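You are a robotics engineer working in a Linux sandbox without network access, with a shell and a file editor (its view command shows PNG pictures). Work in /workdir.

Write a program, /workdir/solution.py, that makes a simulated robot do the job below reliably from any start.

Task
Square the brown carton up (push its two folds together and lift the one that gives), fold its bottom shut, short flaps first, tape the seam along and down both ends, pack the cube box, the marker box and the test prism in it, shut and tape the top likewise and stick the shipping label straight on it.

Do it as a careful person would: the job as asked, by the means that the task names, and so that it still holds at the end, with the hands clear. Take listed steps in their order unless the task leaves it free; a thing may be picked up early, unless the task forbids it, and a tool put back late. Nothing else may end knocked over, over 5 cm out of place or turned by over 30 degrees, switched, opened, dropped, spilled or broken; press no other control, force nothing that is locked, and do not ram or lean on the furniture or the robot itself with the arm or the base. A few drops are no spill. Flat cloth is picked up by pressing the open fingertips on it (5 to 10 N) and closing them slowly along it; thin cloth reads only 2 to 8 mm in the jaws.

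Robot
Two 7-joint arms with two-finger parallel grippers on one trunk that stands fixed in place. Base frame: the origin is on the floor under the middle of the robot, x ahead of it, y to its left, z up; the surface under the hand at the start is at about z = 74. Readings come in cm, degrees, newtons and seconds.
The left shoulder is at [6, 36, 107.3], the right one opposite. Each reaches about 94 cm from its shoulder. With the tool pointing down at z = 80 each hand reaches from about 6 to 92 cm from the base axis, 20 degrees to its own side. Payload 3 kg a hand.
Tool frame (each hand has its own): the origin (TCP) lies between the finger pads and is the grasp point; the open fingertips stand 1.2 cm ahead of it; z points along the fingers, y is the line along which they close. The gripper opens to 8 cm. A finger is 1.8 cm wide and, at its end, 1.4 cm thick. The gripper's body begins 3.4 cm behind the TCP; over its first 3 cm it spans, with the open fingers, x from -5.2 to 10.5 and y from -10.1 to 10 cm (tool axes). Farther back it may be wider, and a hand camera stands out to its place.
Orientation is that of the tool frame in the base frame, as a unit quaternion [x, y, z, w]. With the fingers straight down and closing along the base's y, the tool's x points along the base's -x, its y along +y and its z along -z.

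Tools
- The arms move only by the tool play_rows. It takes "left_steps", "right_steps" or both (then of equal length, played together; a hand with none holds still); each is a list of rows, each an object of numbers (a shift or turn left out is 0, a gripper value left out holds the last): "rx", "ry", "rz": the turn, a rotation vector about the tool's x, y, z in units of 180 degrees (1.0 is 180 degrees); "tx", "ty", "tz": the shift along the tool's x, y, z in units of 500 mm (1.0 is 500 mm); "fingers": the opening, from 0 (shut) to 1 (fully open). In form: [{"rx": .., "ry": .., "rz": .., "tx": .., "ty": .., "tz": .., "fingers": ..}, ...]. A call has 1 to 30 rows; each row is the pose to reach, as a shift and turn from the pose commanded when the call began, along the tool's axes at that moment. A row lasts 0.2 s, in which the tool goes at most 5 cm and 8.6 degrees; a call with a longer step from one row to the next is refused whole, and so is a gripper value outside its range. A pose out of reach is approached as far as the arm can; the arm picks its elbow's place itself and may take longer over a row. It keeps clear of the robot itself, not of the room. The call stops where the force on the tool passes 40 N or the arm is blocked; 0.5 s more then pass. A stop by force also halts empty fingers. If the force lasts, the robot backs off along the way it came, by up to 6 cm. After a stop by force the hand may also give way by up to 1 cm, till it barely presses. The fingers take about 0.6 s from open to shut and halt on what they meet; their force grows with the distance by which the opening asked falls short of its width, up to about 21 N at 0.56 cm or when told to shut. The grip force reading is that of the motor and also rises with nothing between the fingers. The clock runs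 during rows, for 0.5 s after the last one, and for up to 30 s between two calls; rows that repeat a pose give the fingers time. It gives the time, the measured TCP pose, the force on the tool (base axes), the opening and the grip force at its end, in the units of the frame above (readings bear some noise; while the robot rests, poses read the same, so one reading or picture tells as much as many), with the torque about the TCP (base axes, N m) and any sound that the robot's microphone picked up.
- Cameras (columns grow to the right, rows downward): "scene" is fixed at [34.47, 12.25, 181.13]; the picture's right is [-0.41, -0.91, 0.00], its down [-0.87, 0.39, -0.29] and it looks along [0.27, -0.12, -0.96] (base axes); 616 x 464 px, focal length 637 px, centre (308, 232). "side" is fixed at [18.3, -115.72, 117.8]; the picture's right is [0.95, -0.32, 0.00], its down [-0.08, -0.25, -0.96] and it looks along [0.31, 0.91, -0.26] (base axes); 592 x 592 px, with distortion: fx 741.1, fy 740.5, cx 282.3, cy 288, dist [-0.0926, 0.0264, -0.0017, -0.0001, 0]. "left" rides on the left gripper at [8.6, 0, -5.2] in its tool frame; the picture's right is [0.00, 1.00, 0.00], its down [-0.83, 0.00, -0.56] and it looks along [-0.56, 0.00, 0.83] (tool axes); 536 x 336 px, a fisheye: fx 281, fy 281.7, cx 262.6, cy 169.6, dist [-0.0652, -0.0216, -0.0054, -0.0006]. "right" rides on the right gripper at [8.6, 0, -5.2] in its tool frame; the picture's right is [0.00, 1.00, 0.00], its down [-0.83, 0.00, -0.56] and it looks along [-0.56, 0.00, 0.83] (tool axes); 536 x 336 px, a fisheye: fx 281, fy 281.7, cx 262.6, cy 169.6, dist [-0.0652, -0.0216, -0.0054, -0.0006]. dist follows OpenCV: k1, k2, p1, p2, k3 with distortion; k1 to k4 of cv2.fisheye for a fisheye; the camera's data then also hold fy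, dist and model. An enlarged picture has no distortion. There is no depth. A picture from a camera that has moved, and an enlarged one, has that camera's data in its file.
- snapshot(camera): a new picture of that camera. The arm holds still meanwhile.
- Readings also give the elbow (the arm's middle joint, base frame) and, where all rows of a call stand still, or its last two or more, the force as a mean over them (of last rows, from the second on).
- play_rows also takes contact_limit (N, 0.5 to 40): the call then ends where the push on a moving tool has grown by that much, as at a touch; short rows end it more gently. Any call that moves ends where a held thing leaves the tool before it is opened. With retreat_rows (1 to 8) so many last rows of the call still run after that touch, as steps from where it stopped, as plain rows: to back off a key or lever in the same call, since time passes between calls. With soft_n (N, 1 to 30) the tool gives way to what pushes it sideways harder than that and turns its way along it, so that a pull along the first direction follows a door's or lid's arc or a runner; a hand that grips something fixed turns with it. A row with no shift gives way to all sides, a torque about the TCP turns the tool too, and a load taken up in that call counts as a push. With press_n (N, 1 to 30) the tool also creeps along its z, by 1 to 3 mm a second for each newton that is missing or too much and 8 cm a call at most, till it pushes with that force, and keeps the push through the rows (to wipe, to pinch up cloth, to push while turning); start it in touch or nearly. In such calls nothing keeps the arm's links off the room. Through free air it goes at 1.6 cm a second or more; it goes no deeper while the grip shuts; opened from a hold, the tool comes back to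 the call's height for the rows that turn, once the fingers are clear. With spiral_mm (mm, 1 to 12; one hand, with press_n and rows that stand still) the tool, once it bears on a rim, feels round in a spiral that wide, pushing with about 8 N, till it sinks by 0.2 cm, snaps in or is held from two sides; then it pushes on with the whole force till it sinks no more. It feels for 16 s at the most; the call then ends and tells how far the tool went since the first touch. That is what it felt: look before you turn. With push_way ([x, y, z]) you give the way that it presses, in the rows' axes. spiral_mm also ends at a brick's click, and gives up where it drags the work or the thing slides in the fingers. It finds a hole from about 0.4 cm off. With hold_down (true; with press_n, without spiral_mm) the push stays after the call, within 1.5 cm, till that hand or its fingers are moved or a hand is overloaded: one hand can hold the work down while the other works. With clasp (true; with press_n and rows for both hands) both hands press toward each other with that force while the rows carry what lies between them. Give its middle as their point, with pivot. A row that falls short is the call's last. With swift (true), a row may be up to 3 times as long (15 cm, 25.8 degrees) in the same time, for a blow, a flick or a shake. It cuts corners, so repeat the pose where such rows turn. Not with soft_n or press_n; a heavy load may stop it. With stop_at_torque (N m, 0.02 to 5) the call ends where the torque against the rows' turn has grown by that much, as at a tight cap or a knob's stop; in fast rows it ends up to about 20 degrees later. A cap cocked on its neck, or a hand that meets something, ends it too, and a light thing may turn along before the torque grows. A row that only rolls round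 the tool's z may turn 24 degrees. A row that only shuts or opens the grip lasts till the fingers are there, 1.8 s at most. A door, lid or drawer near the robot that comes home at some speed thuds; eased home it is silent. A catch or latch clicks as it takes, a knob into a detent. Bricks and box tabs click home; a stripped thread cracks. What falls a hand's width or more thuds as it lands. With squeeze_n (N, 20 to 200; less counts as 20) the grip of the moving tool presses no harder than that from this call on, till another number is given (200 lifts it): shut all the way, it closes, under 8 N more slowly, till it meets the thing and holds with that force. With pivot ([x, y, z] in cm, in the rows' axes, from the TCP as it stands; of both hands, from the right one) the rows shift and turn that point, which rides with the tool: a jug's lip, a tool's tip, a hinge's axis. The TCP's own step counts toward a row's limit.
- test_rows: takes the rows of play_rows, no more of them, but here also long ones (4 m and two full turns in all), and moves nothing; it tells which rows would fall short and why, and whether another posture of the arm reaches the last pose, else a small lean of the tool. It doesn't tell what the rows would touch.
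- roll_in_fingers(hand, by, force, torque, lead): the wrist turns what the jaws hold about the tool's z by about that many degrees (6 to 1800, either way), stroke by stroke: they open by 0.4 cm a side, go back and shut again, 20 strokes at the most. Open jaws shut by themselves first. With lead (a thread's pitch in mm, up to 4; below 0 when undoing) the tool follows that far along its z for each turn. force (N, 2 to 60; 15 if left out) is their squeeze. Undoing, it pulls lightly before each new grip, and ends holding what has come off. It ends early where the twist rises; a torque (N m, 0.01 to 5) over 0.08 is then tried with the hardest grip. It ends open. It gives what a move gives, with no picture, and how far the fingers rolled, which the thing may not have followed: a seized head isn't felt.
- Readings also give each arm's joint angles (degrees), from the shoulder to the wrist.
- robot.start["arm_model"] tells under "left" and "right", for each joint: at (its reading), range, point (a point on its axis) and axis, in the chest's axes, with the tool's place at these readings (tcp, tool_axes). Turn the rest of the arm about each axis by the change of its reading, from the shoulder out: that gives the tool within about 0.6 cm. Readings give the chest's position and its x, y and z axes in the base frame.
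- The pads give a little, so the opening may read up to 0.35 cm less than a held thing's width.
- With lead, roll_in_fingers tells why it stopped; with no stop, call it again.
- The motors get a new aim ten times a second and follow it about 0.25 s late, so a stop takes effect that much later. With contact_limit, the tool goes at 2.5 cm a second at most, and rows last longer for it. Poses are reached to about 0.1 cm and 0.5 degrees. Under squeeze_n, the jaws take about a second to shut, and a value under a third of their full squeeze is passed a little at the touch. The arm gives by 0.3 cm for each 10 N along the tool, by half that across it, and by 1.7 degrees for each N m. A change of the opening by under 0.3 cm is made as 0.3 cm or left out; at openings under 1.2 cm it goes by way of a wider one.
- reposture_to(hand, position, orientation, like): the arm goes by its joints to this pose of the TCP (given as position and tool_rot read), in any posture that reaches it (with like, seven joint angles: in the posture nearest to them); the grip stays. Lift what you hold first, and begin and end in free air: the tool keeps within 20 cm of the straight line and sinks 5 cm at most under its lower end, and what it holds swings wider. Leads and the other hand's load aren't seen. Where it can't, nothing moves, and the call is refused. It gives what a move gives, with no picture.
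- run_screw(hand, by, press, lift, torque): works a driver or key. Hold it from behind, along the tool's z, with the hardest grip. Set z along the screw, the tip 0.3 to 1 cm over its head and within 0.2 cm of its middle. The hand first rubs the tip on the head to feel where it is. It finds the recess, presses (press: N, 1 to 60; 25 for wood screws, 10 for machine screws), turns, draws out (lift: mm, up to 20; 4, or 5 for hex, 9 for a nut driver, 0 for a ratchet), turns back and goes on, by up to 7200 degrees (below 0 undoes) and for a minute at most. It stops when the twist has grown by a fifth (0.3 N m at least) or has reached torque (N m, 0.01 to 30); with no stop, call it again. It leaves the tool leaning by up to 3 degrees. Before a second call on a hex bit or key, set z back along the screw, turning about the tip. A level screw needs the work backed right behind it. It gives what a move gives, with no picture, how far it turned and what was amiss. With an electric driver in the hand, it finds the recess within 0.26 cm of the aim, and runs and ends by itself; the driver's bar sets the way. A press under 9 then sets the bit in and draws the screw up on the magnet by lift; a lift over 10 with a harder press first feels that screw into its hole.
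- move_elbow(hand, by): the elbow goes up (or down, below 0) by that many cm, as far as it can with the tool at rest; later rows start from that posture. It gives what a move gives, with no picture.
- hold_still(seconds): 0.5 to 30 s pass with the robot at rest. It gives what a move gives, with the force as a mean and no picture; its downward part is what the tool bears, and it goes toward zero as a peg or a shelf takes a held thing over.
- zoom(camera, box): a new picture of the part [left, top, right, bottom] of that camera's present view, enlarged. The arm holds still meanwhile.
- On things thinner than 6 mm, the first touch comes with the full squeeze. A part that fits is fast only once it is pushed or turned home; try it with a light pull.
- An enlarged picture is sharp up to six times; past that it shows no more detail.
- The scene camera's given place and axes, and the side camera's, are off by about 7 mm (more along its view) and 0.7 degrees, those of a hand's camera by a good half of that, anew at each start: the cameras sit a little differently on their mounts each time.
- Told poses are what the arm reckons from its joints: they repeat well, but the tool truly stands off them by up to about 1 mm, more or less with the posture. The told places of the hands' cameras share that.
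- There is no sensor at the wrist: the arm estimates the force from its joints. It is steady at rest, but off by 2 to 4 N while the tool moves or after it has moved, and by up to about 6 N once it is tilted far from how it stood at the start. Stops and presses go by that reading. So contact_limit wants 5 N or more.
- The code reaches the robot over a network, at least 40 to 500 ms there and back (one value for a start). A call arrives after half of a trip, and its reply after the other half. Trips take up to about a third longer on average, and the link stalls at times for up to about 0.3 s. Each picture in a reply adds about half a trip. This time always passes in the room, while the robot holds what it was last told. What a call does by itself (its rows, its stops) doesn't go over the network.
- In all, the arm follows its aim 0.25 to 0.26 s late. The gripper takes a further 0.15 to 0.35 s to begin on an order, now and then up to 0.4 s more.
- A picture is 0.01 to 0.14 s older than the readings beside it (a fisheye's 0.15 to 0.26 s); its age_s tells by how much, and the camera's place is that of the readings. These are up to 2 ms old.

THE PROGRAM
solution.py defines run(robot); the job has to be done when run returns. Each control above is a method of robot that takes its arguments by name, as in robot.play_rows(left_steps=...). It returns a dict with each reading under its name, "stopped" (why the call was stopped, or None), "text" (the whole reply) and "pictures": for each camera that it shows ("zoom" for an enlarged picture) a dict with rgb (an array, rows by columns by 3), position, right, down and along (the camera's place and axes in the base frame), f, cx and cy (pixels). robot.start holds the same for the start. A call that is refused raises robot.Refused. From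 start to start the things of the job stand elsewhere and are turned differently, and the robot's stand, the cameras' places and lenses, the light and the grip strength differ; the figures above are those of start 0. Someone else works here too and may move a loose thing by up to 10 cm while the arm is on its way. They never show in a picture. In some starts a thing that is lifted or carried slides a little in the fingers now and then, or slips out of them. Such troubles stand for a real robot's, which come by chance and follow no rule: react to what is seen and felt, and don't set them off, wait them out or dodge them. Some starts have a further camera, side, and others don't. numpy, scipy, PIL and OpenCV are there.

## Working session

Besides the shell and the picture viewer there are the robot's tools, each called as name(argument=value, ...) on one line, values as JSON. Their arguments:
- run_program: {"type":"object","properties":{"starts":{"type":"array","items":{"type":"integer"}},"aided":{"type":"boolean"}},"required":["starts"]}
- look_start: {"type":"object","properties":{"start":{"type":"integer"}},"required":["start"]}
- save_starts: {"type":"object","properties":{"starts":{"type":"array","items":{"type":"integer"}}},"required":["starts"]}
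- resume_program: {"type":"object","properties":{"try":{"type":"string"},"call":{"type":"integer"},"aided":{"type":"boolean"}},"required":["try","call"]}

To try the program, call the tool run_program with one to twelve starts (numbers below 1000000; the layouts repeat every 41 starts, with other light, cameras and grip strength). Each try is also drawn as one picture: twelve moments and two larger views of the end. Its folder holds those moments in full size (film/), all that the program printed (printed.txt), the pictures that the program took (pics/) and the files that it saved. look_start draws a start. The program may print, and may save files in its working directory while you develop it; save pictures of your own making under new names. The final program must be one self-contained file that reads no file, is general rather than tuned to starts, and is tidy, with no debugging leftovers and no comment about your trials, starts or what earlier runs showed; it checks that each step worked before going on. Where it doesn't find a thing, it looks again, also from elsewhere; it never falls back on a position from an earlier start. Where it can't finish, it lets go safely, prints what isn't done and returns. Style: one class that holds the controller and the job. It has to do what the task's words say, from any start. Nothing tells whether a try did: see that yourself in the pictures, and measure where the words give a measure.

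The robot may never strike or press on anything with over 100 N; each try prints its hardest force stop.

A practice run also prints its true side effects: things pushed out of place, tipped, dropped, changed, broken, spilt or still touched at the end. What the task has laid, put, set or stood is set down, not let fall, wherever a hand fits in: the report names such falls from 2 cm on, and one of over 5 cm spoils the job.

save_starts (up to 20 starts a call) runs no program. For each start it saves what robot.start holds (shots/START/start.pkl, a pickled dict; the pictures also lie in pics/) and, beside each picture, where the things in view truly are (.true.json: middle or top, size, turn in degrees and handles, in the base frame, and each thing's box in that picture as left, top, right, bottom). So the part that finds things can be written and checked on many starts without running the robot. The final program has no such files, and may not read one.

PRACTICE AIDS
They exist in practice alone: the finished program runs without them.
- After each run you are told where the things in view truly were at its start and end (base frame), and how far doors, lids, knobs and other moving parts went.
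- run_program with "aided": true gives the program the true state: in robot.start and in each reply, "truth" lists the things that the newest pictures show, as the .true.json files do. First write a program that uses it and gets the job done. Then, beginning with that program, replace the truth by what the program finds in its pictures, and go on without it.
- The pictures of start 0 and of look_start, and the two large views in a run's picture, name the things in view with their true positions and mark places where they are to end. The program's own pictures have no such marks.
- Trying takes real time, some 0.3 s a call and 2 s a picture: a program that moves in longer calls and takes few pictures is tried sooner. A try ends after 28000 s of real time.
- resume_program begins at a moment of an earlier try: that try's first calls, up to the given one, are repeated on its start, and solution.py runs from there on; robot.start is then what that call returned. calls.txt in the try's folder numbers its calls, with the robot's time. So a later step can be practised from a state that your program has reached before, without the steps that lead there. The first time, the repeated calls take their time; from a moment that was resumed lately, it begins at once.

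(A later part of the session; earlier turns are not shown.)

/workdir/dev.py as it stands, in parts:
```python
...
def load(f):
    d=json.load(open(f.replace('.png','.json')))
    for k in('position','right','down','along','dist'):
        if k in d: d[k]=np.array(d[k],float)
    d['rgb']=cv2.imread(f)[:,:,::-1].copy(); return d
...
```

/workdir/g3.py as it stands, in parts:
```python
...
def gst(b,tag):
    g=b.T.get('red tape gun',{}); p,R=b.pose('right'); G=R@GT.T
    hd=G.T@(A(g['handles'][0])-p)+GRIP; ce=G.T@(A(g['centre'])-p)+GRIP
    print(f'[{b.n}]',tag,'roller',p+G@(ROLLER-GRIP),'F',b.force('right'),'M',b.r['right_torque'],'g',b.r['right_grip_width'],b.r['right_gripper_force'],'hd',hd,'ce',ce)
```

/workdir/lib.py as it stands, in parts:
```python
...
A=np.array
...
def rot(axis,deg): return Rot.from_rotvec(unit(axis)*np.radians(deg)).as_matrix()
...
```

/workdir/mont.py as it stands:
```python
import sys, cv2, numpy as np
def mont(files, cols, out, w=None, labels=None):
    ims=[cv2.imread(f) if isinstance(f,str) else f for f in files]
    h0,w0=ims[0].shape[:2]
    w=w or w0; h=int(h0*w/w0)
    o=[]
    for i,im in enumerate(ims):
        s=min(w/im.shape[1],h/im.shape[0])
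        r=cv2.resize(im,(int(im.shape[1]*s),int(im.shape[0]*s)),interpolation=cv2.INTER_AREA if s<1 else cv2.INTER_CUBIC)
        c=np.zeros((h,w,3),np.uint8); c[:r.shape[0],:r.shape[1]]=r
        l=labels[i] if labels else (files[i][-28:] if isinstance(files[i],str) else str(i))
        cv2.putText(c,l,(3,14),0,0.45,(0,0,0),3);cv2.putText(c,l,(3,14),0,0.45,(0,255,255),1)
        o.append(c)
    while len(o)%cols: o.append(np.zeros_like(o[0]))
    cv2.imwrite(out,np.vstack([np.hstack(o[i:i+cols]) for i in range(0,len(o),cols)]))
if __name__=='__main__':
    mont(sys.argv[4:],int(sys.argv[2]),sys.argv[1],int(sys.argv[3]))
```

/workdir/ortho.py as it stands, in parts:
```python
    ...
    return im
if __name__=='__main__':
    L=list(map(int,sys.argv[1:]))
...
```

View /workdir/start0/pics/000_scene.png

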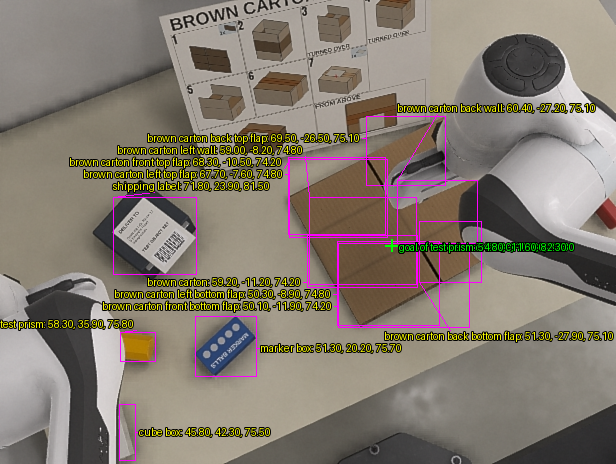

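```bash
cd /workdir; ls runs; ls runs/016_start20 runs/016_start20/pics | head -50; ls v; python3 - <<'E'
import json
d=json.load(open('shots/20/pics/000_scene.true.json'))
for t in d if isinstance(d,list) else d.get('things',d): print(t)
E
```

```text
003_start0
004_start0
005_start20
006_start20
007_start20
008_start20
009_start20
010_start20
011_start20
012_start0
013_start0
014_start20
015_start20
016_start20
runs/016_start20:
calls.txt
film
film.png
pics
printed.txt
solution.py

runs/016_start20/pics:
019_side.json
019_side.png
027_zoom.json
027_zoom.png
032_zoom.json
032_zoom.png
036_zoom.json
036_zoom.png
a.png
{'name': 'brown carton', 'centre': [57.5, -2.0, 74.2], 'size': [22.0, 10.1, 0.4], 'yaw': -90.0, 'tilt': 0, 'foot_top_z': [74.0, 74.3]}
{'name': 'cube box', 'centre': [44.6, 19.2, 75.5], 'size': [8.2, 5.4, 3.0], 'yaw': -30.0, 'tilt': 0, 'foot_top_z': [74.0, 77.0], 'box': [318, 294, 361, 335]}
{'name': 'brown carton inside', 'top': [53.0, -2.0, 82.3], 'size': [20.8, 14.8], 'yaw': -90.0}
{'name': 'marker box', 'centre': [59.1, 21.9, 75.7], 'size': [9.0, 4.6, 3.4], 'yaw': -94.0, 'tilt': 0, 'foot_top_z': [74.0, 77.4], 'box': [261, 297, 289, 341]}
{'name': 'test prism', 'centre': [58.5, 38.2, 75.8], 'size': [4.2, 10.0, 3.6], 'yaw': -10.0, 'tilt': 0, 'foot_top_z': [74.0, 77.6], 'box': [253, 368, 284, 418]}
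{'name': 'shipping label', 'centre': [73.0, 25.0, 81.5], 'size': [7.6, 11.4, 0.0], 'yaw': -90.0, 'tilt': 0, 'foot_top_z': [81.4, 81.6], 'box': [179, 305, 237, 347]}
{'name': 'brown carton back wall', 'centre': [57.5, -18.0, 75.1], 'moves': 'turns', 'axis': [-1.0, 0.0, 0.0], 'pivot': [57.5, -29.0, 74.9], 'now': 178.0, 'shut_open': [90.0, 0.0], 'box': [276, 110, 329, 202]}
{'name': 'brown carton right wall', 'centre': [57.5, -21.0, 74.5], 'moves': 'turns', 'axis': [-1.0, 0.0, 0.0], 'pivot': [57.5, -13.0, 74.3], 'now': 2.0, 'shut_open': [90.0, 0.0]}
{'name': 'brown carton back bottom flap', 'centre': [48.4, -18.0, 75.1], 'handles': [[45.1, -21.5, 75.1]], 'moves': 'turns', 'axis': [0.0, -1.0, 0.0], 'pivot': [52.4, -18.0, 75.1], 'now': 0.0, 'shut_open': [90.0, 0.0], 'box': [319, 117, 361, 204]}
{'name': 'brown carton right bottom flap', 'centre': [48.8, -21.0, 74.5], 'handles': [[45.5, -18.4, 74.4]], 'moves': 'turns', 'axis': [0.0, 1.0, -0.03], 'pivot': [52.8, -21.0, 74.5], 'now': -0.0, 'shut_open': [90.0, 0.0]}
{'name': 'brown carton back top flap', 'centre': [66.6, -18.0, 75.1], 'handles': [[69.9, -18.0, 75.1]], 'moves': 'turns', 'axis': [0.0, 1.0, 0.0], 'pivot': [62.6, -18.0, 75.1], 'now': 0.0, 'shut_open': [90.0, 0.0], 'box': [244, 108, 288, 195]}
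{'name': 'brown carton right top flap', 'centre': [66.3, -21.0, 74.5], 'handles': [[69.5, -21.0, 74.5]], 'moves': 'turns', 'axis': [0.0, -1.0, 0.03], 'pivot': [62.2, -21.0, 74.5], 'now': -0.0, 'shut_open': [90.0, 0.0]}
{'name': 'brown carton front bottom flap', 'centre': [48.4, -2.0, 74.2], 'handles': [[45.1, 1.6, 74.2]], 'moves': 'turns', 'axis': [0.0, 1.0, 0.0], 'pivot': [52.4, -2.0, 74.2], 'now': 0.0, 'shut_open': [90.0, 0.0], 'box': [315, 200, 352, 270]}
{'name': 'brown carton left wall', 'centre': [57.5, 1.0, 74.8], 'moves': 'turns', 'axis': [-1.0, 0.0, 0.0], 'pivot': [57.5, -7.0, 74.9], 'now': 2.0, 'shut_open': [90.0, 0.0], 'box': [269, 196, 317, 267]}
{'name': 'brown carton left bottom flap', 'centre': [48.8, 1.0, 74.8], 'handles': [[45.5, -1.5, 74.9]], 'moves': 'turns', 'axis': [0.0, -1.0, 0.03], 'pivot': [52.8, 1.0, 74.8], 'now': 0.0, 'shut_open': [90.0, 0.0], 'box': [309, 202, 350, 270]}
{'name': 'brown carton front top flap', 'centre': [66.6, -2.0, 74.2], 'handles': [[69.9, -2.0, 74.2]], 'moves': 'turns', 'axis': [0.0, -1.0, 0.0], 'pivot': [62.6, -2.0, 74.2], 'now': 0.0, 'shut_open': [90.0, 0.0], 'box': [235, 191, 277, 261]}
```

```bash
cd /workdir; ls pics runs/003_start0/pics runs/004_start0/pics runs/012_start0/pics runs/013_start0/pics runs/005_start20/pics | head -120; cat e1.py; cat e4.py
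```

```text
pics:

runs/003_start0/pics:
000_left.json
000_left.png
000_right.json
000_right.png
000_scene.json
000_scene.png
000_side.json
000_side.png
001_zoom.json
001_zoom.png
002_zoom.json
002_zoom.png
003_zoom.json
003_zoom.png
004_zoom.json
004_zoom.png
005_zoom.json
005_zoom.png
006_zoom.json
006_zoom.png
008_right.json
008_right.png
009_zoom.json
009_zoom.png

runs/004_start0/pics:
000_left.json
000_left.png
000_right.json
000_right.png
000_scene.json
000_scene.png
000_side.json
000_side.png
003_right.json
003_right.png
004_zoom.json
004_zoom.png
006_zoom.json
006_zoom.png
008_zoom.json
008_zoom.png
015_zoom.json
015_zoom.png
020_zoom.json
020_zoom.png
022_zoom.json
022_zoom.png
026_zoom.json
026_zoom.png

runs/005_start20/pics:
000_left.json
000_left.png
000_right.json
000_right.png
000_scene.json
000_scene.png
000_side.json
000_side.png
001_scene.json
001_scene.png
007_side.json
007_side.png
010_side.json
010_side.png
012_side.json
012_side.png
016_side.json
016_side.png
019_side.json
019_side.png

runs/012_start0/pics:
000_left.json
000_left.png
000_right.json
000_right.png
000_scene.json
000_scene.png
000_side.json
000_side.png

runs/013_start0/pics:
000_left.json
000_left.png
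000_right.json
000_right.png
000_scene.json
000_scene.png
000_side.json
000_side.png
002_zoom.json
002_zoom.png
003_zoom.json
003_zoom.png
006_zoom.json
006_zoom.png
007_zoom.json
007_zoom.png
009_zoom.json
009_zoom.png
010_zoom.json
010_zoom.png
def run(robot):
    b=Bot(robot); cam=robot.start['pictures']['side']; p=A([40,-48,95.])
    d=unit((p-cam['position'])*[1,1,0])
    for x,f in((np.cross(d,-Z)*1,8),(-d,0),(-d,4)):
        R=frame(-Z,x=x if x[0]<0 else -x if abs(x@d)<.5 else x)
        b.go(right=(p,R,f),hold=5); b.st(); print(b.r['right_position'],b.r['right_tool_rot'])
        u=project(cam,p+Z*8)[0]; b.zoom('side',[u[0]-150,u[1]-170,u[0]+150,u[1]+130])
        u=project(cam,p+Z*2)[0]; b.zoom('side',[u[0]-60,u[1]-60,u[0]+60,u[1]+60])
def run(robot):
    b=Bot(robot); b.go(left=(b.cmd['left'][0]-Z*.5,None),step=.2,hold=2); pic=b.snap('side'); b.st()
    b.go(right=gun([60,-20,80],-37),step=2,hold=3); gst(b,'above')
    for z in(77,76.6,76.3,76.0):
        b.go(right=gun([60,-20,z],-37),step=.3,hold=3); gst(b,'z%.1f'%z)
    u=project(pic,[60,-20,80])[0]
    b.zoom('side',[u[0]-90,u[1]-90,u[0]+90,u[1]+90])
    for x in(58,54,50):
        b.go(right=gun([x,-20,76.0],-37),step=.5,hold=3); gst(b,'x%d'%x)
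    b.zoom('side',[u[0]-90,u[1]-90,u[0]+90,u[1]+90])
    b.go(right=gun([48,-20,82.0],-20),step=.5,hold=3); gst(b,'up')
    b.zoom('side',[u[0]-90,u[1]-90,u[0]+90,u[1]+90])
```

```bash
cd /workdir; python3 mont.py v/a.png 3 520 runs/004_start0/pics/004_zoom.png runs/004_start0/pics/006_zoom.png runs/004_start0/pics/008_zoom.png runs/004_start0/pics/015_zoom.png runs/004_start0/pics/020_zoom.png runs/004_start0/pics/022_zoom.png
```

```text
(no output)
```

View /workdir/v/a.png

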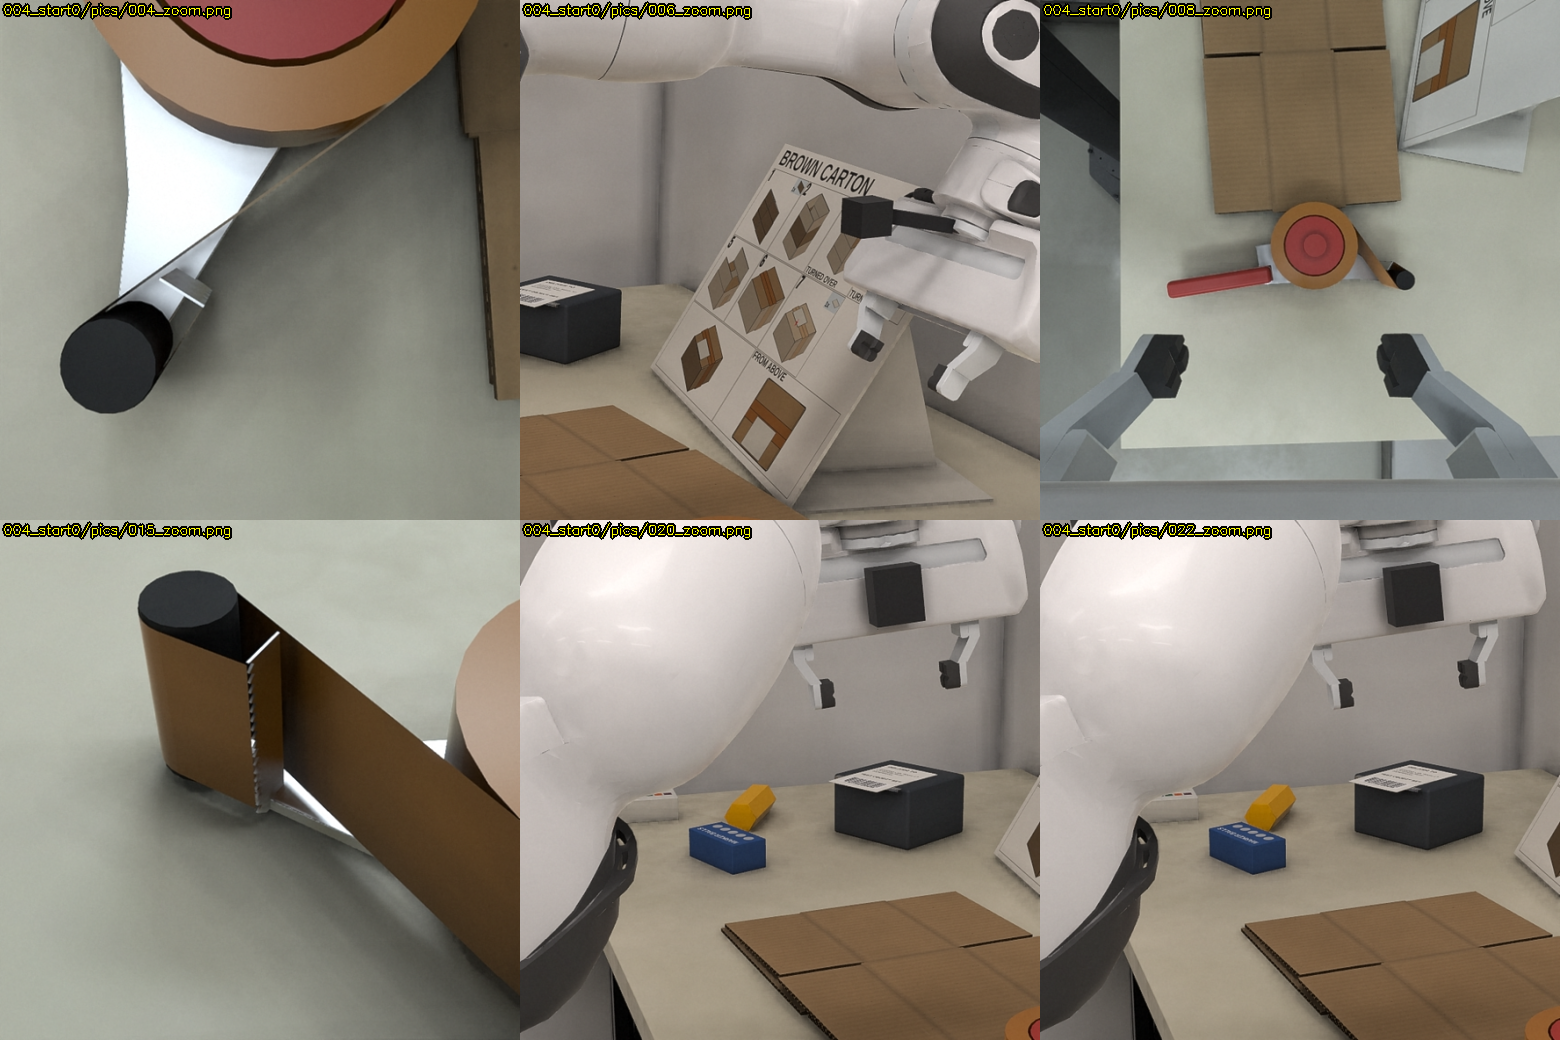

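```bash
cd /workdir; python3 mont.py v/a.png 3 600 runs/003_start0/pics/00[1-6]_zoom.png
```

```text
(no output)
```

View /workdir/v/a.png

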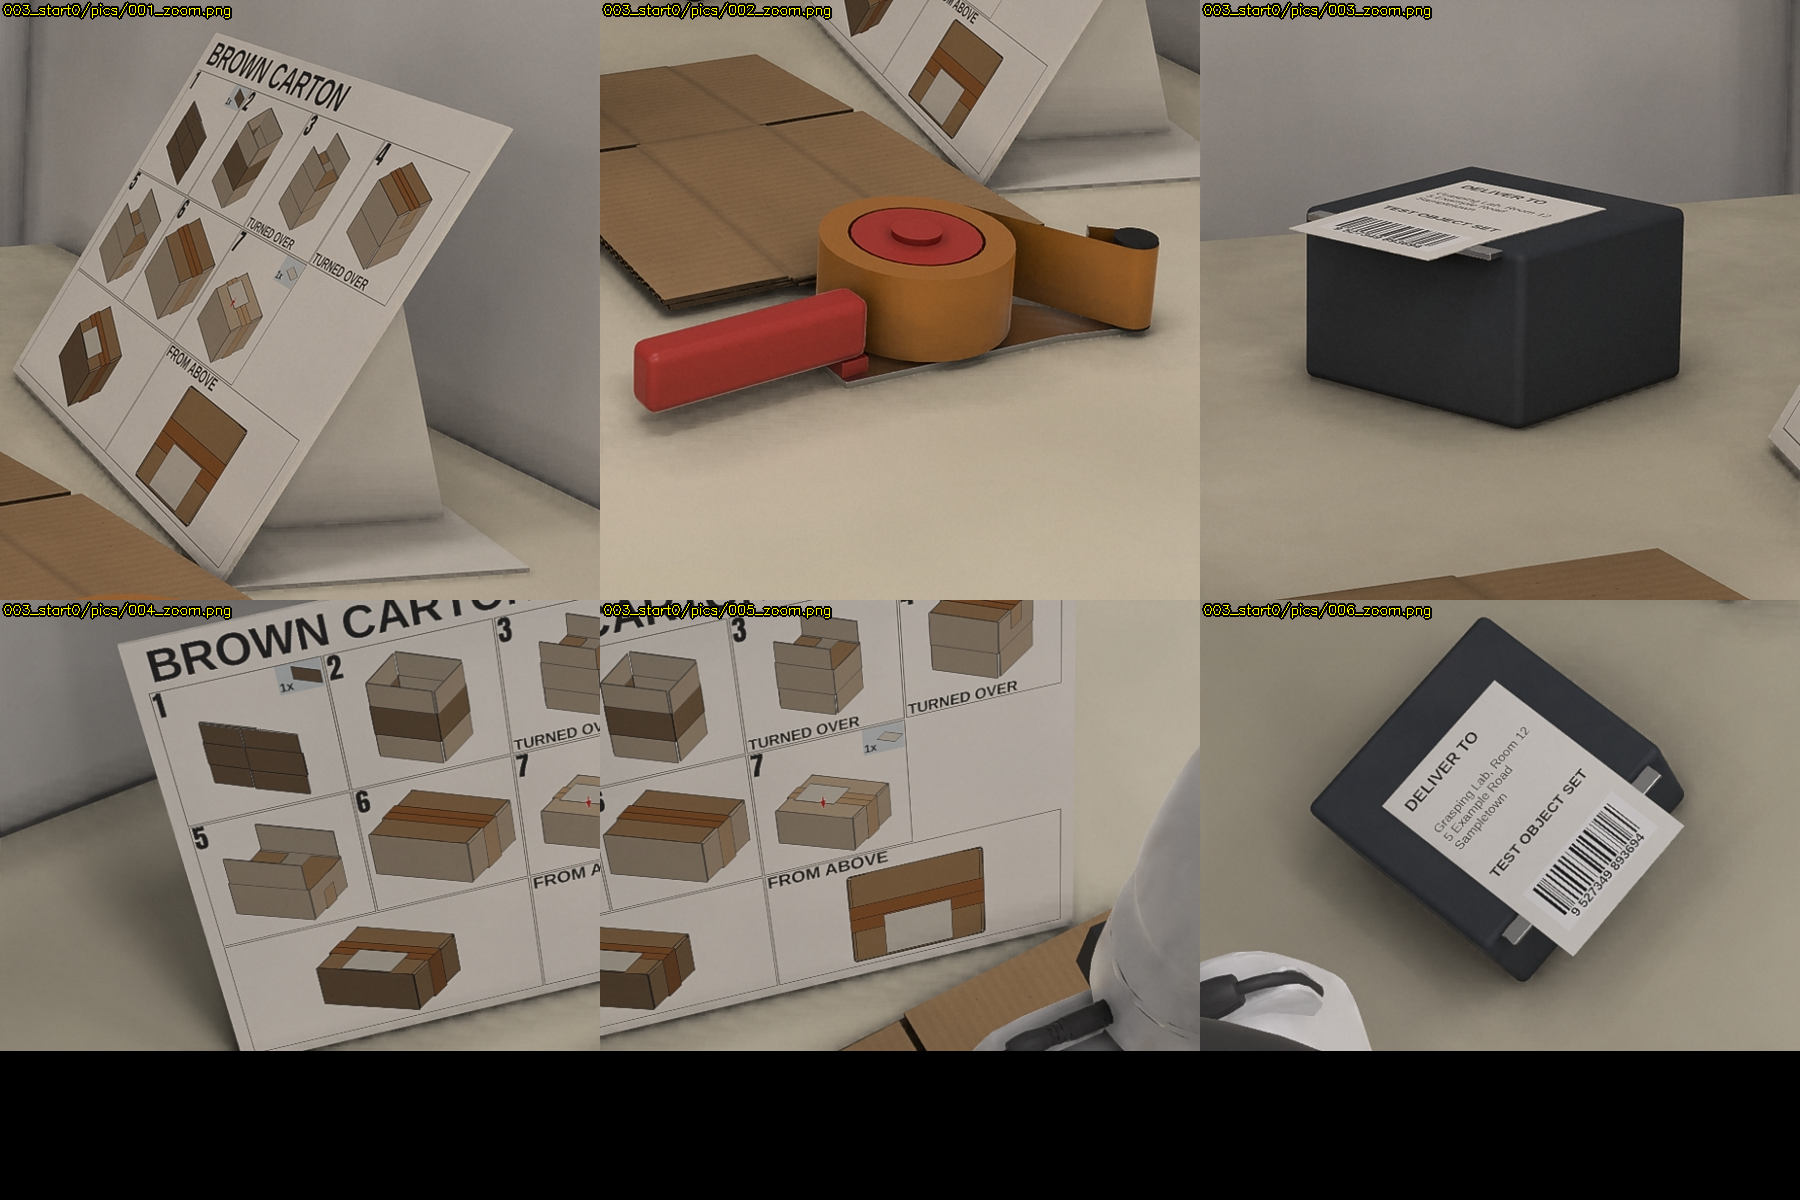

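```bash
cd /workdir; for r in 009 010 011; do echo == $r; sed -n '/^def run/,$p' runs/${r}_start20/solution.py; cat runs/${r}_start20/printed.txt | cut -c1-230; done
```

```text
== 009
def run(robot):
    b=Bot(robot); b.snap('scene'); c=b.T['brown carton']; C=A(c['centre']); C[2]=74
    u=rot(Z,c['yaw'])@X; v=np.cross(Z,u)
    P=lambda a,bb,z: C+a*u+bb*v+z*Z
    RL=b.cmd['left'][1]; RR=b.cmd['right'][1]
    b.go(right=(P(27.6,0,1.5),RR),step=0.3); b.st('near')
    p0=b.cmd['right'][0]
    for i in range(1,9):
        p=p0-u*0.25*i
        b.go(right=(p,RR),step=0.1); b.st('push'); b.angles()
        if abs(b.force('right')[1])>26: break
    b.snap('left'); b.snap('right'); b.snap('side'); b.angles()
    for i in range(1,7):
        b.go(right=(p+Z*0.5*i,RR),step=0.2); b.st('lift'); b.angles()
    b.snap('left'); b.snap('right'); b.snap('side'); b.angles()
[2] near t=9.1 | l [57.49 10.1  75.45] F[ 0.   3.1 -0.1] g5.02 | r [ 57.54 -29.67  75.52] F[ 0.  -4.3  0.5] g5.02
[3] push t=10.5 | l [57.49 10.2  75.44] F[0.4 6.1 0.1] g5.02 | r [ 57.51 -29.59  75.53] F[ 0.2 -6.8  0.4] g5.02
     C [57.5, -1.7, 74.2] -90.0 0 walls [2.0, 178.0, 2.0] bot LRFB [0.0, -0.0, 0.0, 0.0] top [0.0, -0.0, 0.0, 0.0]
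[4] push t=11.9 | l [57.49 10.3  75.46] F[0.5 8.1 1.1] g5.02 | r [ 57.5  -29.47  75.51] F[ 0.3 -9.   0.8] g5.02
     C [57.5, -1.6, 74.2] -90.0 0 walls [2.0, 178.0, 2.0] bot LRFB [0.0, -0.0, 0.0, 0.0] top [0.0, -0.0, 0.0, 0.0]
[5] push t=13.3 | l [57.5  10.4  75.48] F[ 0.7 10.9  0.5] g5.02 | r [ 57.55 -29.33  75.52] F[  0.  -11.9   1.2] g5.02
     C [57.6, -1.5, 74.2] -90.0 0 walls [2.0, 178.0, 2.0] bot LRFB [0.0, -0.0, 0.0, 0.0] top [0.0, -0.0, 0.0, 0.0]
[6] push t=14.6 | l [57.51 10.53 75.43] F[ 0.4 12.6  0.5] g5.02 | r [ 57.53 -29.2   75.51] F[  0.3 -14.4   1.4] g5.02
     C [57.6, -1.4, 74.2] -90.0 0 walls [2.0, 178.0, 2.0] bot LRFB [0.0, -0.0, 0.0, 0.0] top [0.0, -0.0, 0.0, 0.0]
[7] push t=16.0 | l [57.55 10.64 75.45] F[ 0.3 14.8  1. ] g5.02 | r [ 57.53 -29.1   75.53] F[  0.1 -17.3   1.3] g5.02
     C [57.6, -1.3, 74.2] -90.0 0 walls [2.0, 178.0, 2.0] bot LRFB [0.0, -0.0, 0.0, 0.0] top [0.0, -0.0, 0.0, 0.0]
[8] push t=17.4 | l [57.55 10.78 75.44] F[ 0.6 18.4  1.3] g5.02 | r [ 57.56 -28.95  75.51] F[  0.1 -20.5   1.6] g5.02
     C [57.6, -1.1, 74.2] -90.0 0 walls [2.0, 178.0, 2.0] bot LRFB [0.0, -0.0, 0.0, 0.0] top [0.0, -0.0, 0.0, 0.0]
[9] push t=18.8 | l [57.57 10.91 75.45] F[ 0.8 20.4  1.7] g5.02 | r [ 57.53 -28.84  75.52] F[  0.2 -23.5   1.8] g5.02
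     C [57.6, -1.0, 74.2] -90.0 0 walls [2.0, 178.0, 2.0] bot LRFB [0.0, -0.0, 0.0, 0.0] top [0.0, -0.0, 0.0, 0.0]
   ! off right 1.12 0.6 [9.5, 31.1, -1.2, 130.5, 0.8, 18.5, 97.9]
[10] push t=20.1 | l [57.61 11.03 75.42] F[ 0.4 23.2  2.3] g5.02 | r [ 57.53 -28.72  75.54] F[  0.3 -26.    2. ] g5.02
     C [57.6, -0.9, 74.2] -90.0 0 walls [2.0, 178.0, 2.0] bot LRFB [0.0, -0.0, 0.0, 0.0] top [0.0, -0.0, 0.0, 0.0]
     C [57.6, -0.9, 74.2] -90.0 0 walls [2.0, 178.0, 2.0] bot LRFB [0.0, -0.0, 0.0, 0.0] top [0.0, -0.0, 0.0, 0.0]
   ! off right 1.08 0.7 [9.7, 30.5, -1.3, 130.7, 0.7, 19.1, 98.0]
[14] lift t=21.8 | l [57.6  11.06 75.42] F[ 0.1 23.5  2.5] g5.02 | r [ 57.59 -28.68  75.98] F[ -0.6 -24.3   0.6] g5.02
     C [57.6, -0.9, 74.2] -90.0 0 walls [3.6, 176.4, 3.6] bot LRFB [0.0, -0.0, 0.0, 0.0] top [0.0, -0.0, 0.0, 0.0]
   ! off right 1.04 0.7 [9.8, 29.7, -1.4, 130.9, 0.7, 19.6, 98.1]
[15] lift t=23.2 | l [57.6  11.06 75.42] F[ 0.1 23.7  2.4] g5.02 | r [ 57.56 -28.64  76.48] F[ -0.1 -23.7   0.7] g5.02
     C [57.6, -0.9, 74.2] -90.0 0 walls [5.4, 174.6, 5.4] bot LRFB [0.0, -0.0, 0.0, 0.0] top [0.0, -0.0, 0.0, 0.0]
[16] lift t=24.5 | l [57.61 11.05 75.42] F[ 0.3 23.3  2.3] g5.02 | r [ 57.58 -28.59  76.95] F[  0.4 -22.1   1.3] g5.02
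     C [57.6, -0.9, 74.2] -90.0 0 walls [7.2, 172.8, 7.2] bot LRFB [0.0, -0.0, 0.0, 0.0] top [0.0, -0.0, 0.0, 0.0]
[17] lift t=25.9 | l [57.6  11.04 75.42] F[ 0.2 23.   2.3] g5.02 | r [ 57.58 -28.56  77.49] F[  0.2 -21.5   1. ] g5.02
     C [57.6, -0.9, 74.2] -90.0 0 walls [9.0, 171.0, 9.0] bot LRFB [0.0, -0.0, 0.0, 0.0] top [0.0, -0.0, 0.0, 0.0]
[18] lift t=27.4 | l [57.57 10.96 75.44] F[ 0.1 21.4  2.4] g5.02 | r [ 57.57 -28.53  78.06] F[  0.3 -20.2   1.4] g5.02
     C [57.6, -1.0, 74.2] -90.0 0 walls [11.2, 168.8, 11.2] bot LRFB [0.0, -0.0, 0.0, 0.0] top [0.0, -0.0, 0.0, 0.0]
[19] lift t=28.8 | l [57.57 10.92 75.44] F[ 0.  20.5  2.2] g5.02 | r [ 57.6  -28.48  78.63] F[  0.4 -19.8   2. ] g5.02
     C [57.6, -1.0, 74.2] -90.0 0 walls [13.2, 166.8, 13.2] bot LRFB [0.0, -0.0, 0.0, 0.0] top [0.0, -0.0, 0.0, 0.0]
     C [57.6, -1.0, 74.2] -90.0 0 walls [13.2, 166.8, 13.2] bot LRFB [0.0, -0.0, 0.0, 0.0] top [0.0, -0.0, 0.0, 0.0]
== 010
def run(robot):
    b=Bot(robot); b.snap('scene'); c=b.T['brown carton']; C=A(c['centre']); C[2]=74
    u=rot(Z,c['yaw'])@X; v=np.cross(Z,u)
    P=lambda a,bb,z: C+a*u+bb*v+z*Z
    RL=b.cmd['left'][1]; RR=b.cmd['right'][1]
    p0=b.cmd['right'][0]
    def fold(th): return p0+u*(16*(cd(th)-cd(13))+min(1.0,0.04*(th-13)))+Z*16*(sd(th)-sd(13))
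    for a,e in((13,29),(29,45),(45,61),(61,77),(77,93)):
        b.go(right=[(fold(t),RR) for t in np.arange(a,e+1,2)],step=1); b.st(f'th{e}'); b.snap('side'); b.angles()
    b.go(right=[(fold(t)+2*u,RR) for t in np.arange(93,50,-4)],step=1); b.wait(1); b.snap('side'); b.angles('released')
    b.wait(10); b.snap('side'); b.angles('10s')
[2] th29 t=31.5 | l [57.53 10.66 75.43] F[ 0.1 14.7 -0.1] g5.02 | r [ 57.57 -27.23  82.86] F[  0.5 -14.6   4.9] g5.02
     C [57.6, -1.3, 74.2] -90.0 0 walls [29.6, 150.4, 29.6] bot LRFB [0.0, -0.0, 0.0, 0.0] top [0.0, -0.0, None, 0.0]
[4] th45 t=34.1 | l [57.49 10.52 75.39] F[ 0.8 11.1 -1. ] g5.02 | r [ 57.61 -24.75  86.51] F[  0.2 -10.    7.3] g5.02
     C [57.6, -1.5, 74.2] -90.0 0 walls [46.2, 133.9, 46.1] bot LRFB [0.0, -0.0, 0.0, 0.0] top [0.0, -0.0, None, 0.0]
[6] th61 t=36.8 | l [57.65 10.47 75.79] F[ 0.  12.7  5.3] g5.02 | r [ 57.56 -21.24  89.  ] F[ 0.9 -9.9  1.5] g5.02
     C [57.7, -2.4, 74.2] -90.0 0 walls [65.4, 114.6, 65.4] bot LRFB [0.0, -0.0, 0.0, 0.0] top [0.0, -0.0, None, 0.0]
[8] th77 t=39.5 | l [57.53 10.28 75.54] F[-0.6  9.7  0.9] g5.02 | r [ 57.51 -16.99  90.61] F[ 0.8 -8.6  1.2] g5.02
     C [57.6, -6.3, 76.0] -90.0 10 walls [86.9, 93.1, 86.9] bot LRFB [0.0, -0.0, 0.1, 0.0] top [0.0, -0.0, None, 0.0]
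   ! 10 stopped in row 9 (right hand): the force on the tool passed its limit at 42 N (the readings are from after the stop); the commanded pose is now the measured one []
[10] th93 t=41.8 | l [57.63 10.9  75.41] F[0.1 1.6 0.7] g5.02 | r [ 57.97 -14.54  92.09] F[ 0.1 -3.4  4. ] g5.02
     C [57.8, -4.4, 79.4] -90.0 28 walls [68.9, 111.1, 68.9] bot LRFB [0.0, 1.5, 0.1, 0.0] top [0.0, 0.2, None, 0.0]
    released C [57.7, -2.3, 74.2] -90.0 0 walls [26.6, 153.4, 26.6] bot LRFB [0.0, 1.0, 0.0, 0.0] top [0.0, 0.2, None, 0.0]
    10s C [57.7, -2.3, 74.2] -90.0 0 walls [26.6, 153.4, 26.6] bot LRFB [0.0, 1.0, 0.0, 0.0] top [0.0, 0.2, None, 0.0]
== 011
def run(robot):
    b=Bot(robot); b.snap('side'); c=b.T['brown carton']; C=A(c['centre']); C[2]=74
    u=rot(Z,c['yaw'])@X; v=np.cross(Z,u)
    P=lambda a,bb,z: C+a*u+bb*v+z*Z
    RL=b.cmd['left'][1]; RR=frame(-Z,x=-u)
    def fold(th):
        if th<=90: return P(11+16*cd(th)+0.35*sd(th)+0.9,0,0.7+16*sd(th)-3.4-0.25)
        rho=max(16-4.6/sd(th),10)
        return P(11+rho*cd(th)+0.35*sd(th)+0.9,0,0.35+rho*sd(th)-0.35*cd(th)+1.2)
    b.go(right=(fold(66),RR),step=0.5); b.st('seat'); b.angles()
    pl=b.cmd['left'][0]
    b.go(right=[(fold(t),RR) for t in np.arange(66,83,2)],left=[(pl-u*0.16*(t-66)*.5,RL) for t in np.arange(66,83,2)],step=1); b.st('82'); b.angles()
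    b.go(left=[(pl-u*3+Z*6,RL),(pl-u*22+Z*15,RL)],step=3); b.st('left away'); b.snap('side'); b.angles()
    for a,e in((82,100),(100,120),(120,140)):
        b.go(right=[(fold(t),RR) for t in np.arange(a,e+1,2)],step=1); b.st(f'th{e}'); b.snap('side'); b.angles()
    b.go(right=[(fold(t)+1*u+Z*3,RR) for t in np.arange(140,60,-4)],step=1); b.wait(1); b.snap('side'); b.angles('released')
   ! 2 stopped in row 7 (right hand): the force on the tool passed its limit at 42 N (the readings are from after the stop); the commanded pose is now the measured one []
[2] seat t=38.8 | l [57.66 10.54 75.76] F[-0.7  2.   1.9] g5.02 | r [ 57.96 -21.73  87.78] F[ 1.  -3.6  1.9] g5.02
     C [57.8, -1.8, 74.2] -90.0 0 walls [60.7, 119.3, 60.7] bot LRFB [0.0, -0.0, 0.1, 0.0] top [0.0, -0.0, None, 0.0]
[3] 82 t=41.8 | l [57.84 12.5  76.25] F[-3.  19.5 10. ] g5.02 | r [ 57.89 -17.26  87.66] F[ -0.1 -17.6  15.5] g5.02
     C [57.8, -1.4, 74.2] -90.0 0 walls [77.0, 103.0, 77.0] bot LRFB [0.0, -0.0, 0.1, 0.0] top [0.0, -0.0, 0.1, 0.0]
[4] left away t=44.8 | l [57.62 32.45 90.69] F[ 1.5 -0.5 -1.5] g5.02 | r [ 57.72 -16.75  86.96] F[ 0.4 -0.6  2.5] g5.02
     C [57.9, 6.3, 74.2] -89.0 0 walls [47.0, 133.0, 47.0] bot LRFB [1.1, -0.0, 0.1, 0.0] top [0.0, -0.0, 0.1, 0.0]
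   ! 6 stopped in row 11 (right hand): the force on the tool passed its limit at 40 N (the readings are from after the stop); the commanded pose is now the measured one []
[6] th100 t=48.0 | l [57.62 32.42 90.7 ] F[ 0.6 -0.6 -0.3] g5.02 | r [ 57.89 -13.45  88.11] F[ 0.3 -3.8  3.7] g4.98
     C [58.1, 8.4, 74.2] -90.0 0 walls [51.5, 128.5, 51.5] bot LRFB [1.1, -0.0, 0.1, 0.0] top [3.5, -0.0, 0.1, 0.0]
   ! 8 stopped in row 4 (right hand): the force on the tool passed its limit at 46 N (the readings are from after the stop); the commanded pose is now the measured one []
[8] th120 t=49.3 | l [57.61 32.48 90.72] F[ 0.  -1.4 -0.6] g5.02 | r [ 58.03 -13.46  88.06] F[ 0.3 -4.8  4.9] g4.98
     C [58.1, 8.4, 74.2] -90.0 0 walls [51.2, 128.8, 51.2] bot LRFB [1.1, -0.0, 0.1, 0.0] top [3.6, -0.0, 0.1, 0.0]
   ! 10 stopped in row 3 (right hand): the force on the tool passed its limit at 51 N (the readings are from after the stop); the commanded pose is now the measured one []
[10] th140 t=50.5 | l [57.59 32.49 90.74] F[ 0.5 -0.8  0.3] g5.02 | r [ 58.08 -13.08  88.13] F[-0.7 -3.3  3.5] g4.98
     C [58.1, 8.7, 74.2] -91.0 0 walls [51.6, 128.4, 51.6] bot LRFB [1.1, -0.0, 0.1, 0.0] top [3.5, -0.0, 0.1, 0.0]
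   ! 12 stopped in row 3 (right hand): the force on the tool passed its limit at 56 N (the readings are from after the stop); the commanded pose is now the measured one []
    released C [58.1, 8.8, 74.2] -91.0 0 walls [54.1, 125.9, 54.1] bot LRFB [1.1, -0.0, 0.1, 0.0] top [3.8, -0.0, 0.1, 0.0]
```

```bash
cd /workdir; ls runs/011_start20/pics runs/011_start20/film; python3 mont.py v/a.png 3 560 $(ls runs/011_start20/pics/*side.png | tail -6)
```

```text
runs/011_start20/film:
00_27s.png
01_27s.png
02_34s.png
03_34s.png
04_42s.png
05_42s.png
06_48s.png
07_48s.png
08_54s.png
09_54s.png
10_54s.png
11_54s.png

runs/011_start20/pics:
038_side.json
038_side.png
043_side.json
043_side.png
046_side.json
046_side.png
048_side.json
048_side.png
050_side.json
050_side.png
054_side.json
054_side.png
```

View /workdir/v/a.png

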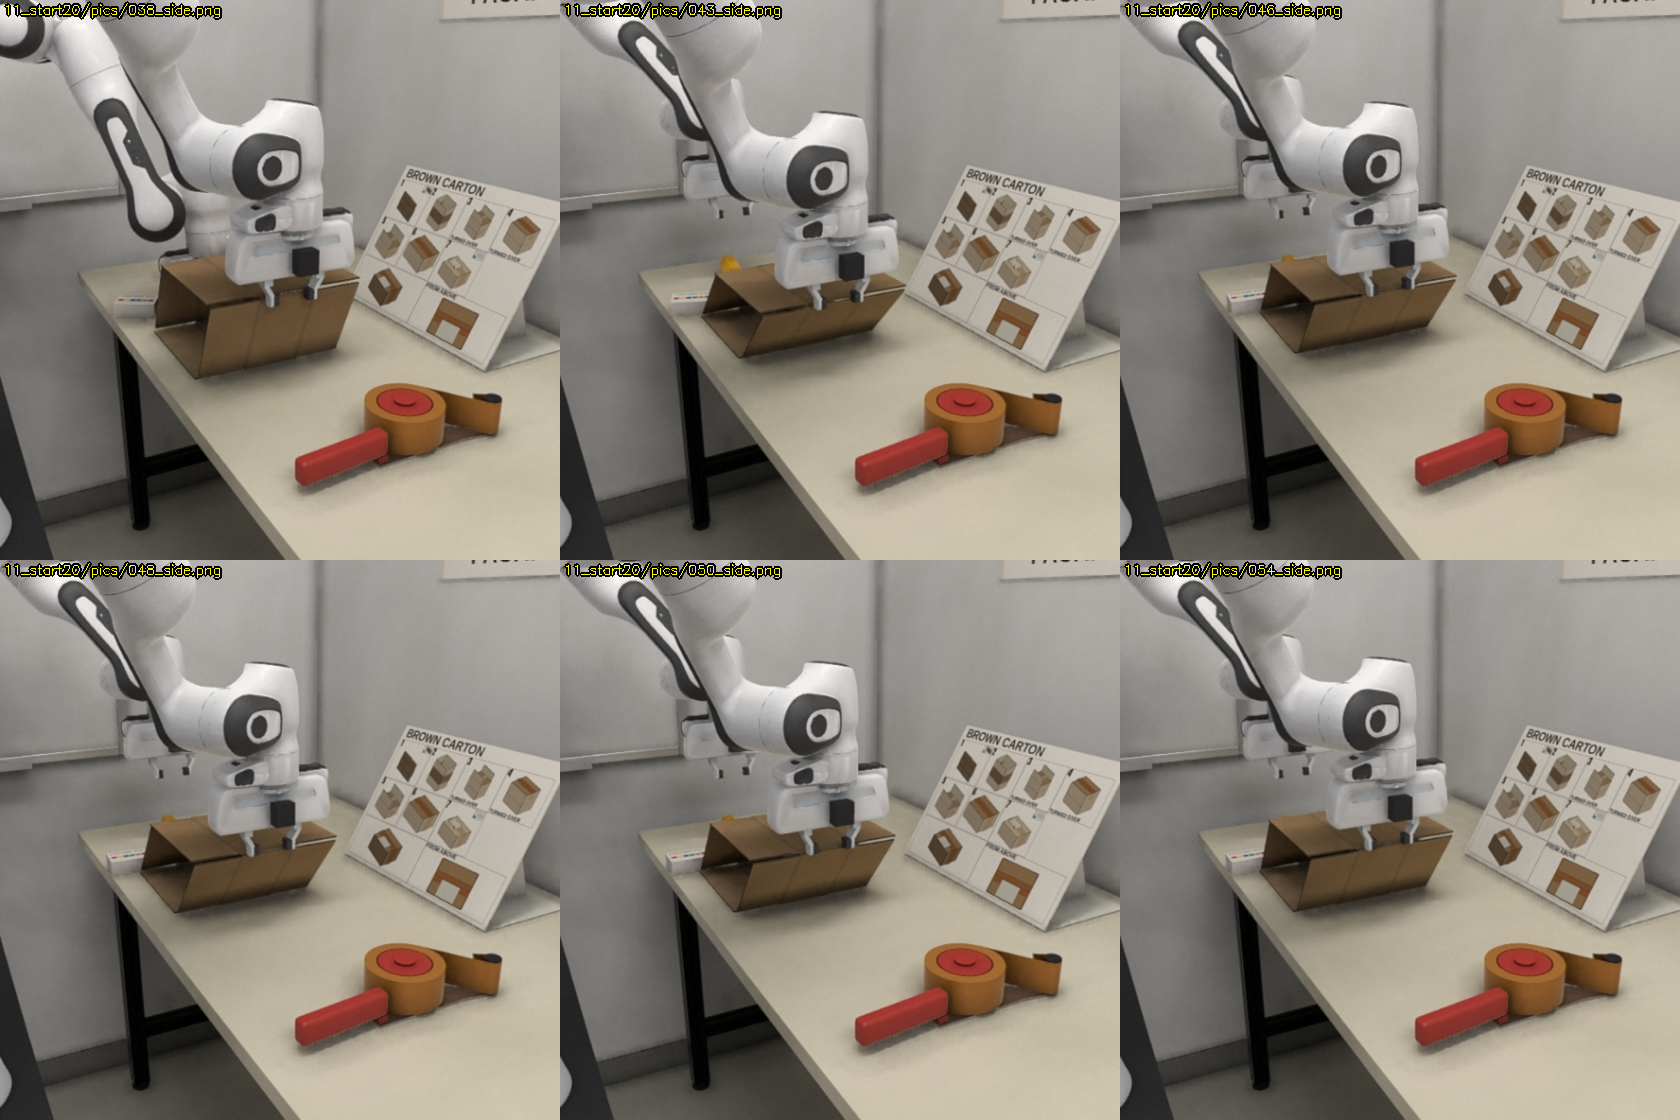

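```bash
cd /workdir; cat > lay.py <<'E'
import json,glob,numpy as np
from lib import *
def truth(s):
    T={}
    for f in sorted(glob.glob(f'shots/{s}/pics/*.true.json')):
        d=json.load(open(f))
        for t in (d if isinstance(d,list) else d['things']): T[t['name'].replace('brown carton ','')]=t
    return T
def rect(t):
    c=A(t['centre'][:2]); a,b=t['size'][:2]; R=rot(Z,t['yaw'])[:2,:2]
    return A([c+R@A([i*a/2,j*b/2]) for i,j in((1,1),(-1,1),(-1,-1),(1,-1))])
if __name__=='__main__':
    import cv2
    ims=[]
    for s in range(40):
        T=truth(s); im=np.full((270,390,3),255,np.uint8); f=lambda P:np.int32([[195-p[1]*2.8,270-(p[0]-22)*2.8] for p in P])
        c=T['brown carton']; C=A(c['centre'][:2]); R=rot(Z,c['yaw'])[:2,:2]
        cv2.fillPoly(im,[f([C+R@A(p) for p in((-11,-13.1),(27,-13.1),(27,13.1),(-11,13.1))])],(90,140,190))
        cv2.polylines(im,[f([C+R@A(p) for p in((5,-13.1),(5,-5))])],0,(0,0,0))
        for n,t in T.items():
            if 'size' in t and 'centre' in t and n!='brown carton':
                col={'cube box':(160,160,160),'marker box':(200,80,0),'test prism':(0,200,255),'shipping label':(0,0,0),'red tape gun':(0,0,255)}.get(n,(0,160,0))
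                cv2.polylines(im,[f(rect(t))],1,col,2)
        for x in(40,60,80,100): cv2.line(im,tuple(f([(x,70)])[0]),tuple(f([(x,66)])[0]),(0,0,0))
        cv2.line(im,tuple(f([(22,0)])[0]),tuple(f([(28,0)])[0]),(0,0,0))
        cv2.putText(im,str(s),(5,20),0,.7,(0,0,0),2); cv2.rectangle(im,(0,0),(389,269),(200,200,200)); ims.append(im)
    cv2.imwrite('v/a.png',np.vstack([np.hstack(ims[i:i+5]) for i in range(0,40,5)]))
    print(sorted({n for s in range(40) for n in truth(s)}))
E
python3 lay.py
```

```text
Traceback (most recent call last):
  File "/workdir/lay.py", line 17, in <module>
    c=T['brown carton']; C=A(c['centre'][:2]); R=rot(Z,c['yaw'])[:2,:2]
      ~^^^^^^^^^^^^^^^^
KeyError: 'brown carton'
```

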